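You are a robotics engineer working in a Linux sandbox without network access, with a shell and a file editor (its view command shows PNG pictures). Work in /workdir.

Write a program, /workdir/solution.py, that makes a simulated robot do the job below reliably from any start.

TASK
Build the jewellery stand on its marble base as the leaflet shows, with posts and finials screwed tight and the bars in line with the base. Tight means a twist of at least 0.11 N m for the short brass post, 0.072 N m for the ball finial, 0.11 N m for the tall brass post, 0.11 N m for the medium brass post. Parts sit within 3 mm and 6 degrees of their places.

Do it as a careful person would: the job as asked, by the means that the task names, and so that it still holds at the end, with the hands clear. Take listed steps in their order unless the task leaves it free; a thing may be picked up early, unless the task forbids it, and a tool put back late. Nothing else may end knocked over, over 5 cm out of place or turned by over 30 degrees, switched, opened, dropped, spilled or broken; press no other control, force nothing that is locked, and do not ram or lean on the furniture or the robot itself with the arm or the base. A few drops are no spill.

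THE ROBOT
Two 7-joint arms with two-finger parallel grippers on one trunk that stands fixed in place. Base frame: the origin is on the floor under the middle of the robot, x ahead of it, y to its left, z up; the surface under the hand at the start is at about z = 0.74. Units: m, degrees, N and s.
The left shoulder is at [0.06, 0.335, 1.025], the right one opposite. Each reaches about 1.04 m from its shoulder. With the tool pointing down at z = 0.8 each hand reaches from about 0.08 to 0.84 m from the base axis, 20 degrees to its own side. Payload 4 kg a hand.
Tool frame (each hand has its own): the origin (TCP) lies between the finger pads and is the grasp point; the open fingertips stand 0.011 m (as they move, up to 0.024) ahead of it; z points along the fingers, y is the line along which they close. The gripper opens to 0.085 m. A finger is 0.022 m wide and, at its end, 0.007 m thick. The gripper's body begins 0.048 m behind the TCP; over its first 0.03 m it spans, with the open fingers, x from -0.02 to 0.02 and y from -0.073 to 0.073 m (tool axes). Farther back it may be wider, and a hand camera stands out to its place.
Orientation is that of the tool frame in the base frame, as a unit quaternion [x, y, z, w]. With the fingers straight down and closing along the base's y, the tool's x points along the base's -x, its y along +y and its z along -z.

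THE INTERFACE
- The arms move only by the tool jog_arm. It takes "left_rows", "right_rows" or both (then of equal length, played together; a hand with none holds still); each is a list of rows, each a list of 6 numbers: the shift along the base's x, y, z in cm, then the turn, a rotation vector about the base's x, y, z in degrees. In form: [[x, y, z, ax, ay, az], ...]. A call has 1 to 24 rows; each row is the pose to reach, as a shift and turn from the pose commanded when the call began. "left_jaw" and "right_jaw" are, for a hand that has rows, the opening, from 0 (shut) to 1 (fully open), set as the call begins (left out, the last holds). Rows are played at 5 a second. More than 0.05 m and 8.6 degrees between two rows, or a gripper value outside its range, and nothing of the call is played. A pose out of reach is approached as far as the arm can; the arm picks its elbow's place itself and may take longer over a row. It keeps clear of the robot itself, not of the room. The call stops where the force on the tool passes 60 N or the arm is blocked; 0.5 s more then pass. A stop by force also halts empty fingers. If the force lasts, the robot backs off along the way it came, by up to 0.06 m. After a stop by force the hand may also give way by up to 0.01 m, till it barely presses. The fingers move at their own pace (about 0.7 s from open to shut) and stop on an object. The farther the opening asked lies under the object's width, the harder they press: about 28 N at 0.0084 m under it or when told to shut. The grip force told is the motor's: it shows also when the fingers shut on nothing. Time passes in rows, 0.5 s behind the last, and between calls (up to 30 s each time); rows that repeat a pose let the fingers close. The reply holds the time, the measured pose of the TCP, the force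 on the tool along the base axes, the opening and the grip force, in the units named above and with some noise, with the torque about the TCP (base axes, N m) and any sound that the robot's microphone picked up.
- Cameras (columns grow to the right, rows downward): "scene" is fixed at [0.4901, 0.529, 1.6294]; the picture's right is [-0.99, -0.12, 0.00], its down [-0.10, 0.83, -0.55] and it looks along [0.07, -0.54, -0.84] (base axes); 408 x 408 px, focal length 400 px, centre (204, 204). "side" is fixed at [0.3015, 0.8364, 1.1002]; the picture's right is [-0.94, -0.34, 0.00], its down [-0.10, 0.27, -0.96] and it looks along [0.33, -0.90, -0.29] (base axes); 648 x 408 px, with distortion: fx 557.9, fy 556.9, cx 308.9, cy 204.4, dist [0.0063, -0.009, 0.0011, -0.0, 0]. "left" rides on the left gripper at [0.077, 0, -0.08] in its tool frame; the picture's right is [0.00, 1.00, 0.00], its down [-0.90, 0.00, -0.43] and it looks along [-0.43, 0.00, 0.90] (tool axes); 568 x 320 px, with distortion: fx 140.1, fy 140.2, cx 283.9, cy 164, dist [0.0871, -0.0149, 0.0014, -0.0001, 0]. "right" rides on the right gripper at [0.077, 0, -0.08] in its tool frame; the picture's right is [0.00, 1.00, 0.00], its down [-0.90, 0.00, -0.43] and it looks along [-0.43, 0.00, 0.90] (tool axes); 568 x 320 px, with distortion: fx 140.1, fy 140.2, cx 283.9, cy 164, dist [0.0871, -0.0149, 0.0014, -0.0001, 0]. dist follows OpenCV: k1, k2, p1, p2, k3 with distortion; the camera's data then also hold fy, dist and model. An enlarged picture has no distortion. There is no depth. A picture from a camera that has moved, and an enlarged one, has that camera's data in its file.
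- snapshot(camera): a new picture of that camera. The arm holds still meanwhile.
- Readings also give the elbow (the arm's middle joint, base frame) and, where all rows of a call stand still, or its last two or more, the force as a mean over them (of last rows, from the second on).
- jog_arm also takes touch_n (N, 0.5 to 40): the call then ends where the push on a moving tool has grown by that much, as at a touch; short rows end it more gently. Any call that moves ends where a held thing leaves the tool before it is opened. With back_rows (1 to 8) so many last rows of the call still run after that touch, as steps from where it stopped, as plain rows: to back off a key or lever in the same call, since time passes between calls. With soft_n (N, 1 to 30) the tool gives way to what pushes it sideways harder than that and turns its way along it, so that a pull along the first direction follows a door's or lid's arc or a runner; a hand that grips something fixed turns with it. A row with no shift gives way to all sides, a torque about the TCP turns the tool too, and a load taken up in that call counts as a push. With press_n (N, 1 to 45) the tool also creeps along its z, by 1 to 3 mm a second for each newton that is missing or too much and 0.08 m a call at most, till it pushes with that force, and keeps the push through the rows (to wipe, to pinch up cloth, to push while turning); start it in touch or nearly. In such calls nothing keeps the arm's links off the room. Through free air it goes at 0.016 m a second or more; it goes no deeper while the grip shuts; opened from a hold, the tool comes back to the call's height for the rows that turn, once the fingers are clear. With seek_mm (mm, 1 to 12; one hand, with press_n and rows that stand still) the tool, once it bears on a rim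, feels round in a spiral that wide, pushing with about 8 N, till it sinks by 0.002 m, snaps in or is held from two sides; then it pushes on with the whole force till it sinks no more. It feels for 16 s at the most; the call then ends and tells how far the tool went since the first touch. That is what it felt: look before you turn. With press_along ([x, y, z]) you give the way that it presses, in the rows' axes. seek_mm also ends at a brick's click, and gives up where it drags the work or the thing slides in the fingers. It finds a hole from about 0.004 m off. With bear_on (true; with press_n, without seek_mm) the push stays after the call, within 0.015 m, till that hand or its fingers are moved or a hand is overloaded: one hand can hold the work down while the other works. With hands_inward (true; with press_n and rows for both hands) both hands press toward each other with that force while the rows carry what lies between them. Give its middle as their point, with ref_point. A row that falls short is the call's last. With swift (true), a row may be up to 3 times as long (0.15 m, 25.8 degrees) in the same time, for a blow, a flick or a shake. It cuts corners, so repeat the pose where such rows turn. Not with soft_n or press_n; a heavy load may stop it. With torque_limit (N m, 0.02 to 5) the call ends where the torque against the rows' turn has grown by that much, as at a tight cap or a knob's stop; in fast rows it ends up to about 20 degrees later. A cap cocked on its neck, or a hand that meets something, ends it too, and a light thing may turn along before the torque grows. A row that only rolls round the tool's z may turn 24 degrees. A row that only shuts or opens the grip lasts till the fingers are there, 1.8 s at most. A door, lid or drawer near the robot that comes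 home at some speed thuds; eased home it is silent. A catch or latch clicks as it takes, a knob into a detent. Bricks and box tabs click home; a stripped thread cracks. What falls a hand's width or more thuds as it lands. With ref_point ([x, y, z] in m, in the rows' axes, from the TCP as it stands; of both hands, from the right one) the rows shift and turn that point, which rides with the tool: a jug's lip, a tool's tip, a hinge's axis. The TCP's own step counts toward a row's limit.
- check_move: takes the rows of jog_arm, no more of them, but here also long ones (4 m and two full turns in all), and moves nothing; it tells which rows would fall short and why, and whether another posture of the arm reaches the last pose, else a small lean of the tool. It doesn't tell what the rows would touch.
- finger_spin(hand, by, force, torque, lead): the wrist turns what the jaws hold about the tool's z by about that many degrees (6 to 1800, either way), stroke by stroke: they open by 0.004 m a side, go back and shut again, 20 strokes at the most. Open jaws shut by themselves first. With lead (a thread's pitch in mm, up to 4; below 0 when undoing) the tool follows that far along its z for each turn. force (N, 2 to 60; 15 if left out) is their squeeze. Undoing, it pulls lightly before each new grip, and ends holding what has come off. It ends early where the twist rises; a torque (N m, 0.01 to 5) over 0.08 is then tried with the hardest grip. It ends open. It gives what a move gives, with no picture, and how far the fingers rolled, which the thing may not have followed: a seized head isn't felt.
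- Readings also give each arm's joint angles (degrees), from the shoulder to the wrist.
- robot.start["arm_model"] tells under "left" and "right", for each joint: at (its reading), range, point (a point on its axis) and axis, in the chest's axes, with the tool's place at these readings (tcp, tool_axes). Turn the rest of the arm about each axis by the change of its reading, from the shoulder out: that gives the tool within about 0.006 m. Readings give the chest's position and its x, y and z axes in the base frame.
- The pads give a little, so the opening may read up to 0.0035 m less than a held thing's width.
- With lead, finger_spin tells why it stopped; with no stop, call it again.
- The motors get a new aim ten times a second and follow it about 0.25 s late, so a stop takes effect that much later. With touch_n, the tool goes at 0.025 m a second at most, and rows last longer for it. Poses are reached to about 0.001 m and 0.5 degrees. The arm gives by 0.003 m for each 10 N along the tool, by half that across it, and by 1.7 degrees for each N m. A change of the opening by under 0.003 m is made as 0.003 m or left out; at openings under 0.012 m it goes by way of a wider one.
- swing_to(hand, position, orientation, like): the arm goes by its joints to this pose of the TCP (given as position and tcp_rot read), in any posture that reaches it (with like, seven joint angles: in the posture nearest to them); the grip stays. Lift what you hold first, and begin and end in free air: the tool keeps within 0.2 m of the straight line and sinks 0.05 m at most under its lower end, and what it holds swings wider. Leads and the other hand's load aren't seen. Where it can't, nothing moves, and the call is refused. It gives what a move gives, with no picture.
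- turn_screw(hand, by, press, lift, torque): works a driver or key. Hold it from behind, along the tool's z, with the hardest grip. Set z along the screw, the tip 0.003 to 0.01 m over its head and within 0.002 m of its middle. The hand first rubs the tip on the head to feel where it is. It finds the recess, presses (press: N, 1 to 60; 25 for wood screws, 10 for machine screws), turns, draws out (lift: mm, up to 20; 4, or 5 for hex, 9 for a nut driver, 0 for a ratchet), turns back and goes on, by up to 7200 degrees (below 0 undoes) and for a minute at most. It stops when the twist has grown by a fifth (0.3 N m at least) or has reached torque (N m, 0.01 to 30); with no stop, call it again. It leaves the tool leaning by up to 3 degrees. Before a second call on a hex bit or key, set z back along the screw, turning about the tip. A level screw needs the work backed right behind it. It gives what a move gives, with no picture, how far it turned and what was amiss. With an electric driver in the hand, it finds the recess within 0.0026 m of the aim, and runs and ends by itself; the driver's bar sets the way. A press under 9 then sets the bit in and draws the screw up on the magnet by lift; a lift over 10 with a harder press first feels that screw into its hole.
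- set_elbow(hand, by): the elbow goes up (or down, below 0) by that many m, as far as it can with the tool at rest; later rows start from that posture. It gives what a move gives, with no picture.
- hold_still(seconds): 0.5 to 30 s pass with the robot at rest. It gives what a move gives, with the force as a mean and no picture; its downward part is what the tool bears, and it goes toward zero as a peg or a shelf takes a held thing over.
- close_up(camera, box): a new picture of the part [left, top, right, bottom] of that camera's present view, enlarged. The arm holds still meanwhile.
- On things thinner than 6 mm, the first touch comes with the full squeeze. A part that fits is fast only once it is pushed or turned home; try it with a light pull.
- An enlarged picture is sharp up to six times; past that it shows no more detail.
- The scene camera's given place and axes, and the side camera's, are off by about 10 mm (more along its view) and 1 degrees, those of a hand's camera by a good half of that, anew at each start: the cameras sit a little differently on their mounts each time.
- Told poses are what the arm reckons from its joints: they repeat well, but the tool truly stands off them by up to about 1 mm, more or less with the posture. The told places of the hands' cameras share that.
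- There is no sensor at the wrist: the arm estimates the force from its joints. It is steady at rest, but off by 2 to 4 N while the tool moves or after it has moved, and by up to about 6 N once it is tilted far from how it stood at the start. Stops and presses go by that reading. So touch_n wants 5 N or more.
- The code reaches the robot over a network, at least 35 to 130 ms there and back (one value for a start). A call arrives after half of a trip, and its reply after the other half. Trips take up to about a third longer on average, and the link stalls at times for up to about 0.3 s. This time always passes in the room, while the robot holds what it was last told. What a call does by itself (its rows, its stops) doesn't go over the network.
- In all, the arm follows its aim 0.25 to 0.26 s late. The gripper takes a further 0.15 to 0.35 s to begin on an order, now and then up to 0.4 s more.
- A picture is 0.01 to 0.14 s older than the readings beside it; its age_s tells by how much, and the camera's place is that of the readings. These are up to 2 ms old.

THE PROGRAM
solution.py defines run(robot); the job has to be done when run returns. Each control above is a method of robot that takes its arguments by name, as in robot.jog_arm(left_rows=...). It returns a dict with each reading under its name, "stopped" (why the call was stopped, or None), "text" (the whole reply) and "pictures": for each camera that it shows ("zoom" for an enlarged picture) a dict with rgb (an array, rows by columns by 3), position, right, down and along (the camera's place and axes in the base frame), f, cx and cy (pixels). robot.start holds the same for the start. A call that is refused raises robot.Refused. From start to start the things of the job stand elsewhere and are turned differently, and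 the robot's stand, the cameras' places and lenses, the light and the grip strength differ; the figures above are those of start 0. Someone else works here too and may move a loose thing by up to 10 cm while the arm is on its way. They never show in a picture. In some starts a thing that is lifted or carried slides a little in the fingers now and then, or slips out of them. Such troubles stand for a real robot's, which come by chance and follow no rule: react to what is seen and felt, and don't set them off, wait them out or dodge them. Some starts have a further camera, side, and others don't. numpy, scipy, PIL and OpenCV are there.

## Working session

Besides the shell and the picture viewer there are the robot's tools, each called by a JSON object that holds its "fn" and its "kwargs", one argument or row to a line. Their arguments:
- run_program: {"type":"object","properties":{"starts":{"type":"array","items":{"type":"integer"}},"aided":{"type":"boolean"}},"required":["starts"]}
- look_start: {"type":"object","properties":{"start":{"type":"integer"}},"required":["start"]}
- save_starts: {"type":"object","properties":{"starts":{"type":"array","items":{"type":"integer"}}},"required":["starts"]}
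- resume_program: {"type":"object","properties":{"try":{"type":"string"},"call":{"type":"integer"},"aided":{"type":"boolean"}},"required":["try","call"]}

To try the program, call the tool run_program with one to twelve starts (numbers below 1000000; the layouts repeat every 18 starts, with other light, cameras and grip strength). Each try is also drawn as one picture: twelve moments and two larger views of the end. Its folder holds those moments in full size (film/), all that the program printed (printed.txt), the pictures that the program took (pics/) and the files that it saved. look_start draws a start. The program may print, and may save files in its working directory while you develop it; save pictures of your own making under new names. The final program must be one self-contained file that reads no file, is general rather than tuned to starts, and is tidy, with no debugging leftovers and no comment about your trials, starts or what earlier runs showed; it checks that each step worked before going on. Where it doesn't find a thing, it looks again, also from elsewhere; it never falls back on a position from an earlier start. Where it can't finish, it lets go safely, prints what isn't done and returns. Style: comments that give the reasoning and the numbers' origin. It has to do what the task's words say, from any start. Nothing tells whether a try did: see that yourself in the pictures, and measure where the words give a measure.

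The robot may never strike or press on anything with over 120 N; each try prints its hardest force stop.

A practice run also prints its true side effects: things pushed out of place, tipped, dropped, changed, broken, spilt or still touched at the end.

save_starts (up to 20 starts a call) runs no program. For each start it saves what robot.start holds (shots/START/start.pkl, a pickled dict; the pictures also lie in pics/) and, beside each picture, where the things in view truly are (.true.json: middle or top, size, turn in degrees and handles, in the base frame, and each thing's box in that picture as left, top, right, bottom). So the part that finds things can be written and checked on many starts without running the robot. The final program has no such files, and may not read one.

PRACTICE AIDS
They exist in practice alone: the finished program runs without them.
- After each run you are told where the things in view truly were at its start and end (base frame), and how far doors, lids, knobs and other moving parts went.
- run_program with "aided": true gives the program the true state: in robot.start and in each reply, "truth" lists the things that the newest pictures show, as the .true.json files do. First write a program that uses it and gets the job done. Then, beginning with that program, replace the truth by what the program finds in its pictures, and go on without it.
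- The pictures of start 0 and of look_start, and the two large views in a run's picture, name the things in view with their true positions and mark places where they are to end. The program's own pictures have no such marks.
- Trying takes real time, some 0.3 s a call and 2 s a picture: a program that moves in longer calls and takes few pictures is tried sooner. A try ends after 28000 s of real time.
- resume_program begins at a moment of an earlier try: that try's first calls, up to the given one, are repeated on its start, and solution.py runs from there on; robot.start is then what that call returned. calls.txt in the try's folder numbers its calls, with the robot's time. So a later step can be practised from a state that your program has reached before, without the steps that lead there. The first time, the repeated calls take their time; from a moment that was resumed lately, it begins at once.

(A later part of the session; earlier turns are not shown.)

```bash
cd /workdir && cat dev/mk.py && cat dev/wrap.py && cat dev/drop.py && python dev/mk.py && cp -r src tmp/src_v6 && wc -l solution.py && df -h . | tail -1 && du -sh runs
```

```text
# mk.py [until=N] [resume=RUN:STEP] [plain]
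import sys,glob,pickle,base64
a=dict(x.split('=') if '=' in x else (x,1) for x in sys.argv[1:])
s='\n\n'.join(open(f).read().strip('\n')+'\n' for f in sorted(glob.glob('src/p*.py')))
if 'plain' not in a:
    s+=open('dev/wrap.py').read()
    if 'until' in a: s+=f"DEV['until']={a['until']}\n"
    if 'extra' in a: s+=open(a['extra']).read()
    if 'resume' in a:
        run,step=a['resume'].split(':'); S=pickle.load(open(f'runs/{run}/log.pkl','rb'))['states'][int(step)]
        s+=f"RESUME={base64.b64encode(pickle.dumps(S))!r}\n"; print('resume at call',S['n'])
open('solution.py','w').write(s); compile(s,'solution.py','exec')


# ================= development wrapper =================
import pickle, time, traceback, os
np.set_printoptions(precision=4, suppress=True, linewidth=220)
DEV = dict(calls=[], fits=[], n=0, t=0, truth={}, zoom=0, job=None)
LOG = open('log.txt', 'w'); _print = print
def say(*a): _print(f"[{DEV['n']:4d} {DEV['t']:6.1f}]", *a, flush=True, file=LOG)
def print(*a): say('PRINT', *a); _print(f"[{DEV['t']:.0f}]", ' '.join(map(str, a))[:150])
class Spy:
    def __init__(s, robot): s.robot, s.start, s.Refused = robot, robot.start, robot.Refused
    def __getattr__(s, name):
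        def call(**k):
            try: r = getattr(s.robot, name)(**k)
            except s.Refused as e: say('REFUSED', name, k, e); raise
            DEV['n'] += 1; DEV['t'] = r.get('t', DEV['t'])
            if name == 'close_up':
                DEV['zoom'] += 1; r['pictures']['zoom']['index'] = DEV['zoom']; DEV['truth'] = r.get('truth') or []
            else:
                extra = [l for l in r['text'].split('\n') if not l.startswith(('left_', 'right_', 'chest', 't:', 'left joints', 'right joints'))]
                extra = ' | '.join(l for l in extra if l.strip())
                extra = extra.split('; the commanded')[0].replace('the force on the tool changed by as much as was asked', 'TOUCH')
                if extra and ('touch' not in extra or 'sound' in extra or DEV.get('loud')): say('   ', extra[:160], *[(r[h + '_position'], r[h + '_force']) for h in ('left', 'right') if h + '_rows' in k])
            DEV['calls'].append((name, k, {a: b for a, b in r.items() if a not in ('pictures', 'text')}, DEV['job'] and [h.load and pack(h.load) for h in DEV['job'].hands]))
            return r
        return call
_vinit = View.__init__
def vinit(s, camera, picture, blinds=()):
    _vinit(s, camera, picture, blinds); s.meta = {a: b for a, b in picture.items() if a != 'rgb'}; s.truth = DEV['truth']
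    DEV.setdefault('views', {})[picture['index']] = dict(meta=s.meta, blinds=blinds, camera=camera, truth=s.truth, png=cv2.imencode('.png', s.rgb)[1])
View.__init__ = vinit
def pack(t): return (t.name, next((k for k, v in {**globals(), **POSTS, **TRAYS}.items() if v is t.shape), None), t.colour, t.foot, t.turn)
def true_of(thing, truth):
    key = {'collar': 'collar', 'bar': 'bar', 'finial': 'finial'}.get(thing.name, thing.name.split()[0] if 'post' in thing.name else thing.name.split()[-1])
    c = [t for t in truth if key in t['name'] and (key != 'pot' or 'lid' not in t['name'])]
    return min(c, key=lambda t: length(t['centre'] - thing.middle)) if c else None
def err(thing, truth):
    t = true_of(thing, truth)
    return '' if not t else f"err {((thing.middle - t['centre']) * 1000).round(1)}" + (f" tilt {t['tilt']}" if t['tilt'] else '') + (f" yaw {t['yaw']}" if thing.shape is BAR else '')
_fit = fit
def fit(thing, views, freedom, others=(), reaches=(5, 3, 1.5, 1)):
    before = thing.copy(); r = _fit(thing, views, freedom, others, reaches)
    who = traceback.extract_stack(limit=2)[0].name
    if who in ('look_at_load', 'look_at_bar', 'settle_marble'):
        DEV['fits'].append(dict(who=who, n=DEV['n'], before=pack(before), after=pack(thing), views=[v.meta['index'] for v in views], freedom=freedom, others=[pack(o) for o in others], r=r))
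        if who != 'look_at_bar':
            say(f"  {who[5:]} {thing.name} z{views[-1].meta['index']}", (r[0] / np.maximum(r[1], 1)).round(2), r[1], 'moved', ((thing.middle - before.middle) * 1000).round(1), err(thing, views[-1].truth))
    return r
_refine = refine
def refine(thing, views, others, loose):
    r = _refine(thing, views, others, loose); a = r[0]
    DEV['fits'].append(dict(who='look_at', n=DEV['n'], before=pack(thing), after=pack(a), views=[v.meta['index'] for v in views], loose=loose, others=[pack(o) for o in others], r=r[1:]))
    say(f"  at {a.name}{'' if a.upright else f' LYING {azimuth(a.turn[:, 2]):.0f} pitch {np.degrees(np.arcsin(a.turn[2, 2])):.1f}'} z{views[-1].meta['index']}", (r[1] / np.maximum(r[2], 1)).round(2), r[2], 'moved', ((a.middle - thing.middle) * 1000).round(1), err(a, views[-1].truth))
    return r
def traced(cls, name, after):
    f = getattr(cls, name)
    def g(s, *a, **k):
        r = f(s, *a, **k); after(s, r, *a); return r
    setattr(cls, name, g)
traced(Job, 'pick_up', lambda s, r, h, g, yaw: say('FETCHED', g.part.name, h.side, 'tilt', g.tilt, '>', round(g.last_tilt), 'shift', round(g.shift * 1000), 'roll', g.roll, 'bite', round(g.bite * 1000, 1), 'yaw', round(h.pose[3]), 'w', h.width))
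traced(Job, 'set_down', lambda s, r, h, pose, place: say('SET DOWN', place.name, place.foot.round(3), 'upright' if place.upright else 'lying'))
traced(Job, 'insert', lambda s, r, hand, onto, rise, yaw: say('INSERTED', r, ((hand.carried().foot - s.seat(s.held, onto, rise).foot) * 1000).round(1)))
traced(Job, 'thread_holds', lambda s, r, *a: say('  holds', r))
traced(Job, 'is_tight', lambda s, r, *a: say('  tight', r))
traced(Job, 'stroke_for', lambda s, r, *a: say('  stroke', r[0].side, r[1:]))
traced(Job, 'look_at_bar', lambda s, r, bar, finial: say('  skew', round(r, 1), err(bar, DEV['truth'])))
def surveyed(s, r):
    T = [t for v in list(DEV['views'].values())[-30:] for t in v['truth']][::-1]
    say('SURVEY', s.marble.foot[:2], round(s.marble.yaw, 1), [(t.name, t.foot[:2].round(3).tolist(), round(t.yaw)) for t in s.fixtures])
    say('  ', '; '.join(f"{p.name}{'' if p.upright else ' LYING'} {p.middle.round(3)} {err(p, T)}" for p in s.parts if p not in s.mounted and (not p.upright or s.due and p is s.due[0] or T and true_of(p, T) and length(p.middle - true_of(p, T)['centre']) > .003)))
traced(Job, 'survey', surveyed)
def state(job):
    return dict(things=[(t.foot, t.turn) for t in (job.marble, *job.studs, *job.pegs, job.ring, *job.parts)], fixtures=[pack(t) for t in job.fixtures],
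                mounted=[job.parts.index(p) for p in job.mounted], tight=[job.parts.index(p) for p in job.tight], finials=[job.parts.index(p) for p in job.finials],
                cams=[(h.camera.offset, h.camera.white) for h in job.hands], lens=[{**h.lens, 'rgb': None} for h in job.hands], mounts=[(h.mount_place, h.mount_axes) for h in job.hands], step=DEV.get('step', 0), n=DEV['n'])
_do = Job.do
def do(s, step):
    DEV['step'] = DEV.get('step', 0) + 1; DEV['job'] = s
    if DEV['step'] < DEV.get('skip', 0):
        if not s.calibrated: s.survey()
        return True
    if DEV['step'] > DEV.get('until', 99): return False
    s.robot.hold_still(seconds=0.5); DEV.setdefault('states', {})[DEV['step']] = state(s)
    say('STEP', DEV['step'], list(s.steps())[DEV['step'] - 1][0]); return _do(s, step)
Job.do = do
_run = run
def run(robot):
    spy = Spy(robot); t0 = time.process_time()
    if 'RESUME' in globals():
        S = pickle.loads(__import__('base64').b64decode(RESUME)); DEV['skip'] = S['step']
        spy.start = {**robot.start, 'pictures': {side: {**l, 'rgb': np.zeros((320, 568, 3), np.uint8)} for side, l in zip(('left', 'right'), S['lens'])}}
        _survey = Job.survey
        def restore(job):
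            Job.survey = _survey; job.calibrated = True
            for t, (foot, turn) in zip((job.marble, *job.studs, *job.pegs, job.ring, *job.parts), S['things']): t.foot, t.turn = foot, turn
            job.fixtures = [Thing(n, {**globals(), **TRAYS}[k], c, f, R) for n, k, c, f, R in S['fixtures']]
            job.tight |= {job.parts[i] for i in S.get('tight', [])}
            job.mounted += [job.parts[i] for i in S['mounted']]; job.finials[:] = [job.parts[i] for i in S['finials']]
            for h, (o, w), m in zip(job.hands, S['cams'], S['mounts']): h.camera.offset, h.camera.white = o, w; h.mount_place, h.mount_axes = m
        Job.survey = restore
    try: _run(spy)
    except Exception: print(traceback.format_exc()[-150:]); say(traceback.format_exc())
    finally:
        views = {i: {**v, 'camera': None, 'offset': v['camera'].offset, 'white': v['camera'].white} for i, v in DEV.get('views', {}).items()}
        pickle.dump(dict(calls=DEV['calls'], fits=DEV['fits'], views=views, states=DEV.get('states')), open('log.pkl', 'wb'))
        say('cpu', round(time.process_time() - t0), 'rss', __import__('resource').getrusage(0).ru_maxrss >> 10)
# test rig: no screwing, forced drops
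RIG = np.random.default_rng(int(1e6 * time.time()) % 99991 + os.getpid())
Job.screw = lambda s, part, *a, **k: s.tight.add(part)
Job.secure = lambda s, index: None
TODROP = {}
def rig_init(s, r, robot):
    pick = lambda l, n: [l[i] for i in RIG.permutation(len(l))[:n]]
    for p in [*pick(s.posts, 2), *pick(s.finials, 2), *pick(s.cones, 1), *pick(s.bars, 3), *pick(s.collars, 2), *pick([s.pot, s.lid], 1)]:
        TODROP[p] = int(RIG.choice([0, 1, 1, 2, 2, 3, 4, 6]))
traced(Job, '__init__', rig_init)
_jog = Hand.jog
def jog(s, rows, **o):
    part = DEV['job'] and DEV['job'].held
    if s.load and part in TODROP and not o and DEV['step'] > 1:
        TODROP[part] -= 1
        if TODROP[part] < 0:
            del TODROP[part]; rows = np.array(rows); k = int(RIG.integers(len(rows)))
            if k > 1: _jog(s, rows[:k - 1].tolist()); rows = rows[k - 1:] - rows[k - 2]
            load, s.load = s.load, None
            say('DROP', part.name, 'from', (s.pose[:3] + s.axes @ load.foot).round(3), 'rows', len(rows))
            _jog(s, rows[:3].tolist(), **{s.side + '_jaw': min((s.width + 0.012) / 0.085, 1)})
            s.load = load; return _jog(s, [[0] * 6], **{s.side + '_jaw': 0})
    return _jog(s, rows, **o)
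Hand.jog = jog
_do2 = Job.do
def do2(s, step):
    n = DEV.get('step', 0) + 1; a = getattr(step, 'args', ())
    need = [a[1]] if 5 <= n <= 10 or n == 18 else [s.posts[a[0]], s.bars[a[0]]] if 11 <= n <= 13 else []
    if any(p not in s.mounted for p in need): DEV['step'] = n; return True
    if not _do2(s, step):
        print('FAILED', n)
        if n == 1: return False
        with suppress(Trouble): s.free_hands()
        s.due = None
    return True
Job.do = do2
ATTEMPTS = 4
1764 solution.py
/dev/vda        252G  8.7G   73G  11% /
7.2G	runs
```

{"fn": "run_program", "kwargs": {
  "starts": [90,95,98,99,103,104,91,92,93,94,96,97]
}}

```text
start 90: the program ran to its end; ended at 1831 s after 1154 calls; force stops 0; side effects: none; picture: runs/029_start90/film.png
truly, at the start (base frame, m): brass collar middle [0.537, 0.35, 0.75], turned -90.0 degrees; walnut bar middle [0.508, -0.27, 0.761], turned -90.0 degrees; brass collar middle [0.537, 0.29, 0.75], turned -90.0 degrees; walnut bar middle [0.555, -0.27, 0.761], turned -90.0 degrees; brass collar middle [0.537, 0.23, 0.75], turned -90.0 degrees; walnut bar middle [0.602, -0.27, 0.761], turned -90.0 degrees; ring cone middle [0.654, -0.33, 0.773], turned -90.0 degrees; ring cone middle [0.654, -0.21, 0.773], turned -90.0 degrees; ring cone middle [0.67, -0.28, 0.773], turned -68.0 degrees; trinket pot middle [0.725, -0.315, 0.758], turned -90.0 degrees; trinket pot lid middle [0.725, -0.225, 0.758], turned -90.0 degrees; short brass post middle [0.702, 0.29, 0.785], turned -90.0 degrees; ball finial middle [0.617, 0.35, 0.757], turned -90.0 degrees; tall brass post middle [0.702, 0.23, 0.82], turned -90.0 degrees; ball finial middle [0.617, 0.29, 0.757], turned -90.0 degrees; medium brass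 post middle [0.702, 0.35, 0.803], turned -90.0 degrees
truly, at the end (base frame, m): brass collar middle [0.613, 0.116, 0.765], turned -90.0 degrees; walnut bar middle [0.613, 0.117, 0.84], turned -90.0 degrees; brass collar middle [0.613, 0.01, 0.765], turned -91.0 degrees; walnut bar middle [0.612, 0.01, 0.91], turned -93.0 degrees; brass collar middle [0.612, -0.097, 0.765], turned -88.0 degrees; walnut bar middle [0.612, -0.096, 0.875], turned -93.0 degrees; ring cone middle [0.534, 0.115, 0.788], turned 30.0 degrees; ring cone middle [0.534, 0.068, 0.788], turned -135.0 degrees; ring cone middle [0.535, 0.021, 0.788], turned -71.0 degrees; trinket pot middle [0.535, -0.069, 0.773], turned -75.0 degrees; trinket pot lid middle [0.535, -0.069, 0.793], turned -92.0 degrees; short brass post middle [0.612, 0.117, 0.81], turned -116.0 degrees; ball finial middle [0.612, 0.117, 0.856], turned -113.0 degrees; tall brass post middle [0.612, 0.01, 0.845], turned -110.0 degrees; ball finial middle [0.612, 0.01, 0.926], turned -109.0 degrees; medium brass post middle [0.612, -0.097, 0.828], turned -105.0 degrees
[190] Trouble: the collar slipped out of the fingers.
[1831] The stand is built.

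start 95: the program ran to its end; ended at 1586 s after 1016 calls; force stops 0; side effects: none; picture: runs/029_start95/film.png
truly, at the start (base frame, m): brass collar middle [0.541, 0.357, 0.75], turned -93.0 degrees; walnut bar middle [0.508, -0.27, 0.761], turned -90.0 degrees; brass collar middle [0.538, 0.297, 0.75], turned -93.0 degrees; walnut bar middle [0.55, -0.315, 0.761], turned 79.0 degrees; brass collar middle [0.534, 0.237, 0.75], turned -93.0 degrees; walnut bar middle [0.602, -0.27, 0.761], turned -90.0 degrees; ring cone middle [0.654, -0.33, 0.773], turned -90.0 degrees; ring cone middle [0.654, -0.21, 0.773], turned -90.0 degrees; ring cone middle [0.654, -0.27, 0.773], turned -90.0 degrees; trinket pot middle [0.725, -0.315, 0.758], turned -90.0 degrees; trinket pot lid middle [0.713, -0.213, 0.758], turned 6.0 degrees; short brass post middle [0.702, 0.287, 0.785], turned -93.0 degrees; ball finial middle [0.621, 0.352, 0.757], turned -93.0 degrees; tall brass post middle [0.699, 0.228, 0.82], turned -93.0 degrees; ball finial middle [0.618, 0.292, 0.757], turned -93.0 degrees; medium brass post middle [0.706, 0.347, 0.803], turned -93.0 degrees
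truly, at the end (base frame, m): brass collar middle [0.613, 0.116, 0.765], turned -89.0 degrees; walnut bar middle [0.612, 0.117, 0.84], turned -90.0 degrees; brass collar middle [0.612, 0.01, 0.765], turned -124.0 degrees; walnut bar middle [0.611, 0.009, 0.91], turned 90.0 degrees; brass collar middle [0.613, -0.097, 0.765], turned -93.0 degrees; walnut bar middle [0.612, -0.097, 0.875], turned -90.0 degrees; ring cone middle [0.534, 0.115, 0.788], turned -165.0 degrees; ring cone middle [0.533, 0.068, 0.788], turned -121.0 degrees; ring cone middle [0.534, 0.021, 0.788], turned 0.0 degrees; trinket pot middle [0.534, -0.07, 0.773], turned -74.0 degrees; trinket pot lid middle [0.535, -0.07, 0.793], turned 36.0 degrees; short brass post middle [0.612, 0.117, 0.81], turned -113.0 degrees; ball finial middle [0.612, 0.117, 0.856], turned -113.0 degrees; tall brass post middle [0.612, 0.01, 0.845], turned -114.0 degrees; ball finial middle [0.612, 0.01, 0.926], turned -130.0 degrees; medium brass post middle [0.612, -0.097, 0.828], turned -116.0 degrees
[174] Trouble: the collar is not where it was expected.
[1586] The stand is built.

start 98: the program ran to its end; ended at 1520 s after 1001 calls; force stops 0; side effects: none; picture: runs/029_start98/film.png
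truly, at the start (base frame, m): brass collar middle [0.523, 0.336, 0.75], turned -94.0 degrees; walnut bar middle [0.508, -0.27, 0.761], turned -90.0 degrees; brass collar middle [0.518, 0.276, 0.75], turned -94.0 degrees; walnut bar middle [0.555, -0.27, 0.761], turned -90.0 degrees; brass collar middle [0.513, 0.216, 0.75], turned -94.0 degrees; walnut bar middle [0.602, -0.27, 0.761], turned -90.0 degrees; ring cone middle [0.654, -0.33, 0.773], turned -90.0 degrees; ring cone middle [0.654, -0.21, 0.773], turned -90.0 degrees; ring cone middle [0.654, -0.27, 0.773], turned -90.0 degrees; trinket pot middle [0.725, -0.315, 0.758], turned -90.0 degrees; trinket pot lid middle [0.725, -0.225, 0.758], turned -90.0 degrees; short brass post middle [0.682, 0.263, 0.785], turned -94.0 degrees; ball finial middle [0.602, 0.33, 0.757], turned -94.0 degrees; tall brass post middle [0.678, 0.204, 0.82], turned -94.0 degrees; ball finial middle [0.598, 0.27, 0.757], turned -94.0 degrees; medium brass post middle [0.687, 0.323, 0.803], turned -94.0 degrees
truly, at the end (base frame, m): brass collar middle [0.613, 0.117, 0.765], turned -90.0 degrees; walnut bar middle [0.612, 0.117, 0.84], turned -90.0 degrees; brass collar middle [0.613, 0.011, 0.765], turned -124.0 degrees; walnut bar middle [0.612, 0.01, 0.91], turned -92.0 degrees; brass collar middle [0.613, -0.096, 0.765], turned -94.0 degrees; walnut bar middle [0.612, -0.096, 0.875], turned -92.0 degrees; ring cone middle [0.535, 0.116, 0.788], turned -165.0 degrees; ring cone middle [0.535, 0.069, 0.788], turned -134.0 degrees; ring cone middle [0.535, 0.021, 0.788], turned 0.0 degrees; trinket pot middle [0.535, -0.07, 0.773], turned -75.0 degrees; trinket pot lid middle [0.535, -0.07, 0.793], turned -90.0 degrees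; short brass post middle [0.613, 0.117, 0.81], turned -115.0 degrees; ball finial middle [0.613, 0.117, 0.856], turned -130.0 degrees; tall brass post middle [0.613, 0.01, 0.845], turned -115.0 degrees; ball finial middle [0.613, 0.01, 0.926], turned -120.0 degrees; medium brass post middle [0.613, -0.097, 0.828], turned -104.0 degrees
[1520] The stand is built.

start 99: the program ran to its end; ended at 1617 s after 1020 calls; force stops 0; side effects: none; picture: runs/029_start99/film.png
truly, at the start (base frame, m): brass collar middle [0.579, 0.4, 0.75], turned -96.0 degrees; walnut bar middle [0.558, -0.22, 0.761], turned -90.0 degrees; brass collar middle [0.573, 0.341, 0.75], turned -96.0 degrees; walnut bar middle [0.605, -0.22, 0.761], turned -90.0 degrees; brass collar middle [0.567, 0.281, 0.75], turned -96.0 degrees; walnut bar middle [0.652, -0.22, 0.761], turned -90.0 degrees; ring cone middle [0.705, -0.265, 0.773], turned -93.0 degrees; ring cone middle [0.704, -0.16, 0.773], turned -90.0 degrees; ring cone middle [0.704, -0.22, 0.773], turned -90.0 degrees; trinket pot middle [0.777, -0.253, 0.758], turned 138.0 degrees; trinket pot lid middle [0.775, -0.175, 0.758], turned -90.0 degrees; short brass post middle [0.737, 0.323, 0.785], turned -96.0 degrees; ball finial middle [0.659, 0.392, 0.757], turned -96.0 degrees; tall brass post middle [0.731, 0.264, 0.82], turned -96.0 degrees; ball finial middle [0.653, 0.332, 0.757], turned -96.0 degrees; medium brass post middle [0.744, 0.383, 0.803], turned -96.0 degrees
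truly, at the end (base frame, m): brass collar middle [0.664, 0.167, 0.765], turned -95.0 degrees; walnut bar middle [0.663, 0.168, 0.84], turned -90.0 degrees; brass collar middle [0.663, 0.06, 0.765], turned -111.0 degrees; walnut bar middle [0.663, 0.06, 0.91], turned -90.0 degrees; brass collar middle [0.663, -0.046, 0.765], turned -91.0 degrees; walnut bar middle [0.662, -0.047, 0.875], turned 90.0 degrees; ring cone middle [0.585, 0.165, 0.788], turned -123.0 degrees; ring cone middle [0.584, 0.118, 0.788], turned -135.0 degrees; ring cone middle [0.585, 0.071, 0.788], turned -14.0 degrees; trinket pot middle [0.586, -0.02, 0.773], turned 138.0 degrees; trinket pot lid middle [0.586, -0.02, 0.793], turned -89.0 degrees; short brass post middle [0.663, 0.167, 0.81], turned -120.0 degrees; ball finial middle [0.663, 0.167, 0.856], turned -116.0 degrees; tall brass post middle [0.663, 0.06, 0.845], turned -119.0 degrees; ball finial middle [0.663, 0.06, 0.926], turned -125.0 degrees; medium brass post middle [0.663, -0.047, 0.828], turned -124.0 degrees
[1617] The stand is built.

start 103: the program ran to its end; ended at 1829 s after 1067 calls; force stops 0; side effects: none; picture: runs/029_start103/film.png
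truly, at the start (base frame, m): brass collar middle [0.586, 0.352, 0.75], turned -92.0 degrees; walnut bar middle [0.558, -0.27, 0.761], turned -90.0 degrees; brass collar middle [0.584, 0.292, 0.75], turned -92.0 degrees; walnut bar middle [0.605, -0.27, 0.761], turned -90.0 degrees; brass collar middle [0.582, 0.232, 0.75], turned -92.0 degrees; walnut bar middle [0.652, -0.27, 0.761], turned -90.0 degrees; ring cone middle [0.704, -0.33, 0.773], turned -90.0 degrees; ring cone middle [0.704, -0.21, 0.773], turned -90.0 degrees; ring cone middle [0.704, -0.27, 0.773], turned -90.0 degrees; trinket pot middle [0.787, -0.289, 0.758], turned 93.0 degrees; trinket pot lid middle [0.762, -0.217, 0.758], turned 100.0 degrees; short brass post middle [0.749, 0.287, 0.785], turned -92.0 degrees; ball finial middle [0.666, 0.349, 0.757], turned -92.0 degrees; tall brass post middle [0.747, 0.227, 0.82], turned -92.0 degrees; ball finial middle [0.664, 0.289, 0.757], turned -92.0 degrees; medium brass post middle [0.751, 0.347, 0.803], turned -92.0 degrees
truly, at the end (base frame, m): brass collar middle [0.661, 0.118, 0.765], turned -91.0 degrees; walnut bar middle [0.659, 0.118, 0.84], turned -91.0 degrees; brass collar middle [0.661, 0.011, 0.765], turned -89.0 degrees; walnut bar middle [0.66, 0.011, 0.91], turned -90.0 degrees; brass collar middle [0.662, -0.096, 0.765], turned -123.0 degrees; walnut bar middle [0.661, -0.096, 0.875], turned -91.0 degrees; ring cone middle [0.704, -0.33, 0.773], turned -90.0 degrees; ring cone middle [0.704, -0.21, 0.773], turned -90.0 degrees; ring cone middle [0.704, -0.27, 0.773], turned -90.0 degrees; trinket pot middle [0.787, -0.289, 0.758], turned 93.0 degrees; trinket pot lid middle [0.762, -0.217, 0.758], turned 100.0 degrees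; short brass post middle [0.66, 0.118, 0.81], turned -108.0 degrees; ball finial middle [0.66, 0.118, 0.856], turned -111.0 degrees; tall brass post middle [0.661, 0.011, 0.845], turned -97.0 degrees; ball finial middle [0.482, -0.008, 0.752], turned 173.0 degrees; medium brass post middle [0.662, -0.096, 0.828], turned -113.0 degrees
[156] Trouble: the collar slipped out of the fingers.
[1205] Trouble: the bar on the short post does not stay in line.
[1543] Trouble: the finial slipped out of the fingers.
[1602] Trouble: the finial slipped out of the fingers.
[1695] Trouble: there is no clear way for the left hand.
[1821] Trouble: there is no clear way for the right hand.
[1824] Trouble: there is no clear way for the right hand.
[1826] Trouble: there is no clear way for the right hand.
[1826] Not done: the middle finial, tight and with its bar in line; the pink cone; the teal cone; the cream cone; the pot; the lid; the last check of the rig

start 104: the program ran to its end; ended at 2289 s after 1457 calls; force stops 0; side effects: none; picture: runs/029_start104/film.png
truly, at the start (base frame, m): brass collar middle [0.531, 0.356, 0.75], turned -95.0 degrees; walnut bar middle [0.508, -0.27, 0.761], turned -90.0 degrees; brass collar middle [0.525, 0.296, 0.75], turned -95.0 degrees; walnut bar middle [0.555, -0.27, 0.761], turned -90.0 degrees; brass collar middle [0.52, 0.236, 0.75], turned -95.0 degrees; walnut bar middle [0.602, -0.27, 0.761], turned -90.0 degrees; ring cone middle [0.654, -0.33, 0.773], turned -90.0 degrees; ring cone middle [0.654, -0.21, 0.773], turned -90.0 degrees; ring cone middle [0.654, -0.27, 0.773], turned -90.0 degrees; trinket pot middle [0.725, -0.315, 0.758], turned -90.0 degrees; trinket pot lid middle [0.725, -0.225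, 0.758], turned -90.0 degrees; short brass post middle [0.69, 0.281, 0.785], turned -95.0 degrees; ball finial middle [0.61, 0.349, 0.757], turned -95.0 degrees; tall brass post middle [0.685, 0.222, 0.82], turned -95.0 degrees; ball finial middle [0.605, 0.289, 0.757], turned -95.0 degrees; medium brass post middle [0.695, 0.341, 0.803], turned -95.0 degrees
truly, at the end (base frame, m): brass collar middle [0.611, 0.118, 0.765], turned -93.0 degrees; walnut bar middle [0.612, 0.117, 0.84], turned -92.0 degrees; brass collar middle [0.613, 0.011, 0.765], turned -124.0 degrees; walnut bar middle [0.613, 0.011, 0.91], turned -91.0 degrees; brass collar middle [0.614, -0.095, 0.765], turned -93.0 degrees; walnut bar middle [0.614, -0.096, 0.875], turned -92.0 degrees; ring cone middle [0.533, 0.116, 0.788], turned -168.0 degrees; ring cone middle [0.534, 0.068, 0.788], turned -120.0 degrees; ring cone middle [0.535, 0.021, 0.788], turned 0.0 degrees; trinket pot middle [0.535, -0.07, 0.773], turned -72.0 degrees; trinket pot lid middle [0.535, -0.071, 0.793], turned -74.0 degrees; short brass post middle [0.611, 0.118, 0.81], turned -110.0 degrees; ball finial middle [0.611, 0.118, 0.856], turned -125.0 degrees; tall brass post middle [0.612, 0.011, 0.845], turned -116.0 degrees; ball finial middle [0.612, 0.011, 0.926], turned -24.0 degrees; medium brass post middle [0.614, -0.096, 0.828], turned -109.0 degrees
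[950] Trouble: the finial slipped out of the fingers.
[1086] Trouble: the finial slipped out of the fingers.
[1156] Trouble: the left hand fell short: out of reach.
[1497] Trouble: the finial slipped out of the fingers.
[1559] Trouble: the finial slipped out of the fingers.
[1648] Trouble: the finial slipped out of the fingers.
[2037] Trouble: the pot is not where it was expected.
[2289] The stand is built.

start 91: the program ran to its end; ended at 1545 s after 991 calls; force stops 0; side effects: none; picture: runs/029_start91/film.png
truly, at the start (base frame, m): brass collar middle [0.524, 0.343, 0.75], turned -94.0 degrees; walnut bar middle [0.508, -0.27, 0.761], turned -90.0 degrees; brass collar middle [0.521, 0.283, 0.75], turned -94.0 degrees; walnut bar middle [0.552, -0.323, 0.761], turned 81.0 degrees; brass collar middle [0.517, 0.223, 0.75], turned -94.0 degrees; walnut bar middle [0.602, -0.27, 0.761], turned -90.0 degrees; ring cone middle [0.657, -0.32, 0.773], turned 135.0 degrees; ring cone middle [0.654, -0.21, 0.773], turned -90.0 degrees; ring cone middle [0.654, -0.27, 0.773], turned -90.0 degrees; trinket pot middle [0.725, -0.315, 0.758], turned -90.0 degrees; trinket pot lid middle [0.739, -0.206, 0.758], turned -101.0 degrees; short brass post middle [0.685, 0.272, 0.785], turned -94.0 degrees; ball finial middle [0.604, 0.338, 0.757], turned -94.0 degrees; tall brass post middle [0.682, 0.212, 0.82], turned -94.0 degrees; ball finial middle [0.601, 0.278, 0.757], turned -94.0 degrees; medium brass post middle [0.689, 0.332, 0.803], turned -94.0 degrees
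truly, at the end (base frame, m): brass collar middle [0.612, 0.117, 0.765], turned -89.0 degrees; walnut bar middle [0.612, 0.117, 0.84], turned -90.0 degrees; brass collar middle [0.612, 0.01, 0.765], turned -124.0 degrees; walnut bar middle [0.613, 0.01, 0.91], turned 90.0 degrees; brass collar middle [0.612, -0.097, 0.765], turned -90.0 degrees; walnut bar middle [0.612, -0.097, 0.875], turned -90.0 degrees; ring cone middle [0.534, 0.115, 0.788], turned 147.0 degrees; ring cone middle [0.534, 0.068, 0.788], turned -135.0 degrees; ring cone middle [0.534, 0.021, 0.788], turned 0.0 degrees; trinket pot middle [0.534, -0.07, 0.773], turned -76.0 degrees; trinket pot lid middle [0.535, -0.071, 0.793], turned -101.0 degrees; short brass post middle [0.612, 0.117, 0.81], turned -117.0 degrees; ball finial middle [0.612, 0.117, 0.856], turned -116.0 degrees; tall brass post middle [0.612, 0.01, 0.845], turned -118.0 degrees; ball finial middle [0.612, 0.01, 0.926], turned -116.0 degrees; medium brass post middle [0.612, -0.097, 0.828], turned -115.0 degrees
[1545] The stand is built.

start 92: the program ran to its end; ended at 3314 s after 1974 calls; force stops 0; side effects: none; picture: runs/029_start92/film.png
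truly, at the start (base frame, m): brass collar middle [0.538, 0.347, 0.75], turned -91.0 degrees; walnut bar middle [0.508, -0.27, 0.761], turned -90.0 degrees; brass collar middle [0.537, 0.287, 0.75], turned -91.0 degrees; walnut bar middle [0.555, -0.27, 0.761], turned -90.0 degrees; brass collar middle [0.536, 0.227, 0.75], turned -91.0 degrees; walnut bar middle [0.602, -0.27, 0.761], turned -90.0 degrees; ring cone middle [0.654, -0.33, 0.773], turned -90.0 degrees; ring cone middle [0.654, -0.21, 0.773], turned -90.0 degrees; ring cone middle [0.749, -0.095, 0.749], turned -34.0 degrees; trinket pot middle [0.725, -0.315, 0.758], turned -90.0 degrees; trinket pot lid middle [0.725, -0.225, 0.758], turned -90.0 degrees; short brass post middle [0.702, 0.284, 0.785], turned -91.0 degrees; ball finial middle [0.618, 0.345, 0.757], turned -91.0 degrees; tall brass post middle [0.701, 0.224, 0.82], turned -91.0 degrees; ball finial middle [0.617, 0.285, 0.757], turned -91.0 degrees; medium brass post middle [0.703, 0.344, 0.803], turned -91.0 degrees
truly, at the end (base frame, m): brass collar middle [0.612, 0.115, 0.765], turned -92.0 degrees; walnut bar middle [0.612, 0.116, 0.84], turned -92.0 degrees; brass collar middle [0.611, 0.009, 0.765], turned -91.0 degrees; walnut bar middle [0.612, 0.01, 0.91], turned -91.0 degrees; brass collar middle [0.61, -0.098, 0.765], turned -91.0 degrees; walnut bar middle [0.609, -0.097, 0.875], turned -90.0 degrees; ring cone middle [0.534, 0.115, 0.788], turned -166.0 degrees; ring cone middle [0.533, 0.068, 0.788], turned 85.0 degrees; ring cone middle [0.533, 0.022, 0.788], turned 44.0 degrees; trinket pot middle [0.532, -0.07, 0.773], turned -76.0 degrees; trinket pot lid middle [0.532, -0.071, 0.793], turned -90.0 degrees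; short brass post middle [0.612, 0.116, 0.81], turned -107.0 degrees; ball finial middle [0.612, 0.116, 0.856], turned -115.0 degrees; tall brass post middle [0.611, 0.009, 0.845], turned -109.0 degrees; ball finial middle [0.611, 0.009, 0.926], turned -110.0 degrees; medium brass post middle [0.609, -0.098, 0.828], turned -114.0 degrees
[155] Trouble: the cream cone slipped out of the fingers.
[297] Trouble: the cream cone slipped out of the fingers.
[1866] Trouble: the teal cone slipped out of the fingers.
[2285] Trouble: the teal cone cannot be got hold of.
[2391] Trouble: the cream cone is not where it was expected.
[2709] Trouble: the cream cone is not where it was expected.
[2801] Trouble: the cream cone is not where it was expected.
[2953] Trouble: the cream cone is not where it was expected.
[3008] Trouble: the cream cone is not where it was expected.
[3060] Trouble: the cream cone is not where it was expected.
[3115] Trouble: the cream cone is not where it was expected.
[3314] The stand is built.

start 93: the program ran to its end; ended at 1918 s after 1154 calls; force stops 0; side effects: none; picture: runs/029_start93/film.png
truly, at the start (base frame, m): brass collar middle [0.577, 0.39, 0.75], turned -91.0 degrees; walnut bar middle [0.558, -0.22, 0.761], turned -90.0 degrees; brass collar middle [0.576, 0.33, 0.75], turned -91.0 degrees; walnut bar middle [0.605, -0.22, 0.761], turned -90.0 degrees; brass collar middle [0.574, 0.27, 0.75], turned -91.0 degrees; walnut bar middle [0.652, -0.22, 0.761], turned -90.0 degrees; ring cone middle [0.704, -0.28, 0.773], turned -90.0 degrees; ring cone middle [0.704, -0.16, 0.773], turned -90.0 degrees; ring cone middle [0.704, -0.22, 0.773], turned -90.0 degrees; trinket pot middle [0.775, -0.265,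 0.758], turned -90.0 degrees; trinket pot lid middle [0.775, -0.175, 0.758], turned -90.0 degrees; short brass post middle [0.741, 0.327, 0.785], turned -91.0 degrees; ball finial middle [0.657, 0.389, 0.757], turned -91.0 degrees; tall brass post middle [0.739, 0.267, 0.82], turned -91.0 degrees; ball finial middle [0.656, 0.329, 0.757], turned -91.0 degrees; medium brass post middle [0.742, 0.387, 0.803], turned -91.0 degrees
truly, at the end (base frame, m): brass collar middle [0.662, 0.168, 0.765], turned -90.0 degrees; walnut bar middle [0.663, 0.167, 0.84], turned -90.0 degrees; brass collar middle [0.663, 0.06, 0.765], turned -106.0 degrees; walnut bar middle [0.663, 0.061, 0.91], turned -91.0 degrees; brass collar middle [0.663, -0.047, 0.765], turned -134.0 degrees; walnut bar middle [0.663, -0.046, 0.875], turned -91.0 degrees; ring cone middle [0.584, 0.166, 0.788], turned -169.0 degrees; ring cone middle [0.584, 0.118, 0.788], turned -120.0 degrees; ring cone middle [0.585, 0.071, 0.788], turned -15.0 degrees; trinket pot middle [0.584, -0.019, 0.773], turned -90.0 degrees; trinket pot lid middle [0.584, -0.019, 0.793], turned -123.0 degrees; short brass post middle [0.662, 0.167, 0.81], turned -112.0 degrees; ball finial middle [0.662, 0.167, 0.856], turned -115.0 degrees; tall brass post middle [0.662, 0.06, 0.845], turned -108.0 degrees; ball finial middle [0.662, 0.06, 0.926], turned -110.0 degrees; medium brass post middle [0.663, -0.047, 0.828], turned -100.0 degrees
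[186] Trouble: the collar slipped out of the fingers.
[1918] The stand is built.

start 94: the program ran to its end; ended at 1850 s after 1094 calls; force stops 0; side effects: none; picture: runs/029_start94/film.png
truly, at the start (base frame, m): brass collar middle [0.57, 0.3, 0.75], turned -90.0 degrees; walnut bar middle [0.558, -0.32, 0.761], turned -90.0 degrees; brass collar middle [0.57, 0.24, 0.75], turned -90.0 degrees; walnut bar middle [0.605, -0.32, 0.761], turned -90.0 degrees; brass collar middle [0.57, 0.18, 0.75], turned -90.0 degrees; walnut bar middle [0.652, -0.32, 0.761], turned -90.0 degrees; ring cone middle [0.704, -0.38, 0.773], turned -90.0 degrees; ring cone middle [0.704, -0.26, 0.773], turned -90.0 degrees; ring cone middle [0.704, -0.32, 0.773], turned -90.0 degrees; trinket pot middle [0.775, -0.365, 0.758], turned -90.0 degrees; trinket pot lid middle [0.775, -0.275, 0.758], turned -90.0 degrees; short brass post middle [0.735, 0.24, 0.785], turned -90.0 degrees; ball finial middle [0.65, 0.3, 0.757], turned -90.0 degrees; tall brass post middle [0.735, 0.18, 0.82], turned -90.0 degrees; ball finial middle [0.65, 0.24, 0.757], turned -90.0 degrees; medium brass post middle [0.735, 0.3, 0.803], turned -90.0 degrees
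truly, at the end (base frame, m): brass collar middle [0.662, 0.066, 0.765], turned -90.0 degrees; walnut bar middle [0.662, 0.067, 0.84], turned -92.0 degrees; brass collar middle [0.662, -0.039, 0.765], turned -115.0 degrees; walnut bar middle [0.663, -0.041, 0.91], turned -90.0 degrees; brass collar middle [0.662, -0.148, 0.765], turned -45.0 degrees; walnut bar middle [0.662, -0.146, 0.875], turned -91.0 degrees; ring cone middle [0.584, 0.065, 0.788], turned -149.0 degrees; ring cone middle [0.584, 0.018, 0.788], turned -120.0 degrees; ring cone middle [0.584, -0.029, 0.788], turned -90.0 degrees; trinket pot middle [0.585, -0.12, 0.773], turned -95.0 degrees; trinket pot lid middle [0.585, -0.121, 0.793], turned -60.0 degrees; short brass post middle [0.662, 0.067, 0.81], turned -103.0 degrees; ball finial middle [0.662, 0.067, 0.856], turned -95.0 degrees; tall brass post middle [0.662, -0.04, 0.845], turned -127.0 degrees; ball finial middle [0.662, -0.04, 0.926], turned -120.0 degrees; medium brass post middle [0.662, -0.147, 0.828], turned -115.0 degrees
[168] Trouble: the collar slipped out of the fingers.
[1850] The stand is built.

start 96: the program ran to its end; ended at 1760 s after 1079 calls; force stops 0; side effects: none; picture: runs/029_start96/film.png
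truly, at the start (base frame, m): brass collar middle [0.521, 0.237, 0.75], turned -89.0 degrees; walnut bar middle [0.508, -0.37, 0.761], turned -90.0 degrees; brass collar middle [0.522, 0.177, 0.75], turned -89.0 degrees; walnut bar middle [0.555, -0.37, 0.761], turned -90.0 degrees; brass collar middle [0.524, 0.117, 0.75], turned -89.0 degrees; walnut bar middle [0.602, -0.37, 0.761], turned -90.0 degrees; ring cone middle [0.654, -0.43, 0.773], turned -90.0 degrees; ring cone middle [0.654, -0.31, 0.773], turned -90.0 degrees; ring cone middle [0.654, -0.37, 0.773], turned -90.0 degrees; trinket pot middle [0.725, -0.415, 0.758], turned -90.0 degrees; trinket pot lid middle [0.725, -0.325, 0.758], turned -90.0 degrees; short brass post middle [0.687, 0.18, 0.785], turned -89.0 degrees; ball finial middle [0.601, 0.238, 0.757], turned -89.0 degrees; tall brass post middle [0.689, 0.12, 0.82], turned -89.0 degrees; ball finial middle [0.602, 0.179, 0.757], turned -89.0 degrees; medium brass post middle [0.686, 0.24, 0.803], turned -89.0 degrees
truly, at the end (base frame, m): brass collar middle [0.612, 0.017, 0.765], turned -90.0 degrees; walnut bar middle [0.612, 0.018, 0.84], turned -90.0 degrees; brass collar middle [0.613, -0.09, 0.765], turned 138.0 degrees; walnut bar middle [0.612, -0.089, 0.91], turned -90.0 degrees; brass collar middle [0.612, -0.196, 0.765], turned -90.0 degrees; walnut bar middle [0.613, -0.197, 0.875], turned -93.0 degrees; ring cone middle [0.534, 0.016, 0.788], turned -149.0 degrees; ring cone middle [0.534, -0.031, 0.788], turned -135.0 degrees; ring cone middle [0.534, -0.079, 0.788], turned -89.0 degrees; trinket pot middle [0.535, -0.17, 0.773], turned -80.0 degrees; trinket pot lid middle [0.535, -0.169, 0.793], turned -75.0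 degrees; short brass post middle [0.612, 0.017, 0.81], turned -140.0 degrees; ball finial middle [0.612, 0.017, 0.856], turned -112.0 degrees; tall brass post middle [0.612, -0.09, 0.845], turned -101.0 degrees; ball finial middle [0.612, -0.09, 0.926], turned -106.0 degrees; medium brass post middle [0.612, -0.197, 0.828], turned -101.0 degrees
[153] Trouble: the collar slipped out of the fingers.
[539] Trouble: the tall post slipped out of the fingers.
[1760] The stand is built.

start 97: the program ran to its end; ended at 2031 s after 1262 calls; force stops 0; side effects: none; picture: runs/029_start97/film.png
truly, at the start (base frame, m): brass collar middle [0.532, 0.347, 0.75], turned -93.0 degrees; walnut bar middle [0.508, -0.27, 0.761], turned -90.0 degrees; brass collar middle [0.529, 0.287, 0.75], turned -93.0 degrees; walnut bar middle [0.555, -0.27, 0.761], turned -90.0 degrees; brass collar middle [0.526, 0.227, 0.75], turned -93.0 degrees; walnut bar middle [0.602, -0.27, 0.761], turned -90.0 degrees; ring cone middle [0.652, -0.312, 0.773], turned -2.0 degrees; ring cone middle [0.749, -0.091, 0.75], turned -109.0 degrees; ring cone middle [0.654, -0.27, 0.773], turned -90.0 degrees; trinket pot middle [0.732, -0.297, 0.758], turned 169.0 degrees; trinket pot lid middle [0.725, -0.225, 0.758], turned -90.0 degrees; short brass post middle [0.694, 0.278, 0.785], turned -93.0 degrees; ball finial middle [0.612, 0.342, 0.757], turned -93.0 degrees; tall brass post middle [0.691, 0.218, 0.82], turned -93.0 degrees; ball finial middle [0.609, 0.282, 0.757], turned -93.0 degrees; medium brass post middle [0.697, 0.338, 0.803], turned -93.0 degrees
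truly, at the end (base frame, m): brass collar middle [0.613, 0.117, 0.765], turned -90.0 degrees; walnut bar middle [0.612, 0.118, 0.84], turned -90.0 degrees; brass collar middle [0.613, 0.011, 0.765], turned -92.0 degrees; walnut bar middle [0.612, 0.011, 0.91], turned -90.0 degrees; brass collar middle [0.613, -0.097, 0.765], turned -90.0 degrees; walnut bar middle [0.612, -0.097, 0.875], turned -91.0 degrees; ring cone middle [0.534, 0.115, 0.788], turned 58.0 degrees; ring cone middle [0.535, 0.068, 0.788], turned 34.0 degrees; ring cone middle [0.534, 0.022, 0.788], turned -1.0 degrees; trinket pot middle [0.535, -0.069, 0.773], turned -40.0 degrees; trinket pot lid middle [0.535, -0.069, 0.793], turned -43.0 degrees; short brass post middle [0.612, 0.117, 0.81], turned -106.0 degrees; ball finial middle [0.612, 0.117, 0.856], turned -124.0 degrees; tall brass post middle [0.612, 0.01, 0.845], turned -115.0 degrees; ball finial middle [0.612, 0.01, 0.926], turned -121.0 degrees; medium brass post middle [0.612, -0.097, 0.828], turned -115.0 degrees
[1082] Trouble: the bar on the short post does not stay in line.
[1928] Trouble: the lid slipped out of the fingers.
[2031] The stand is built.
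```

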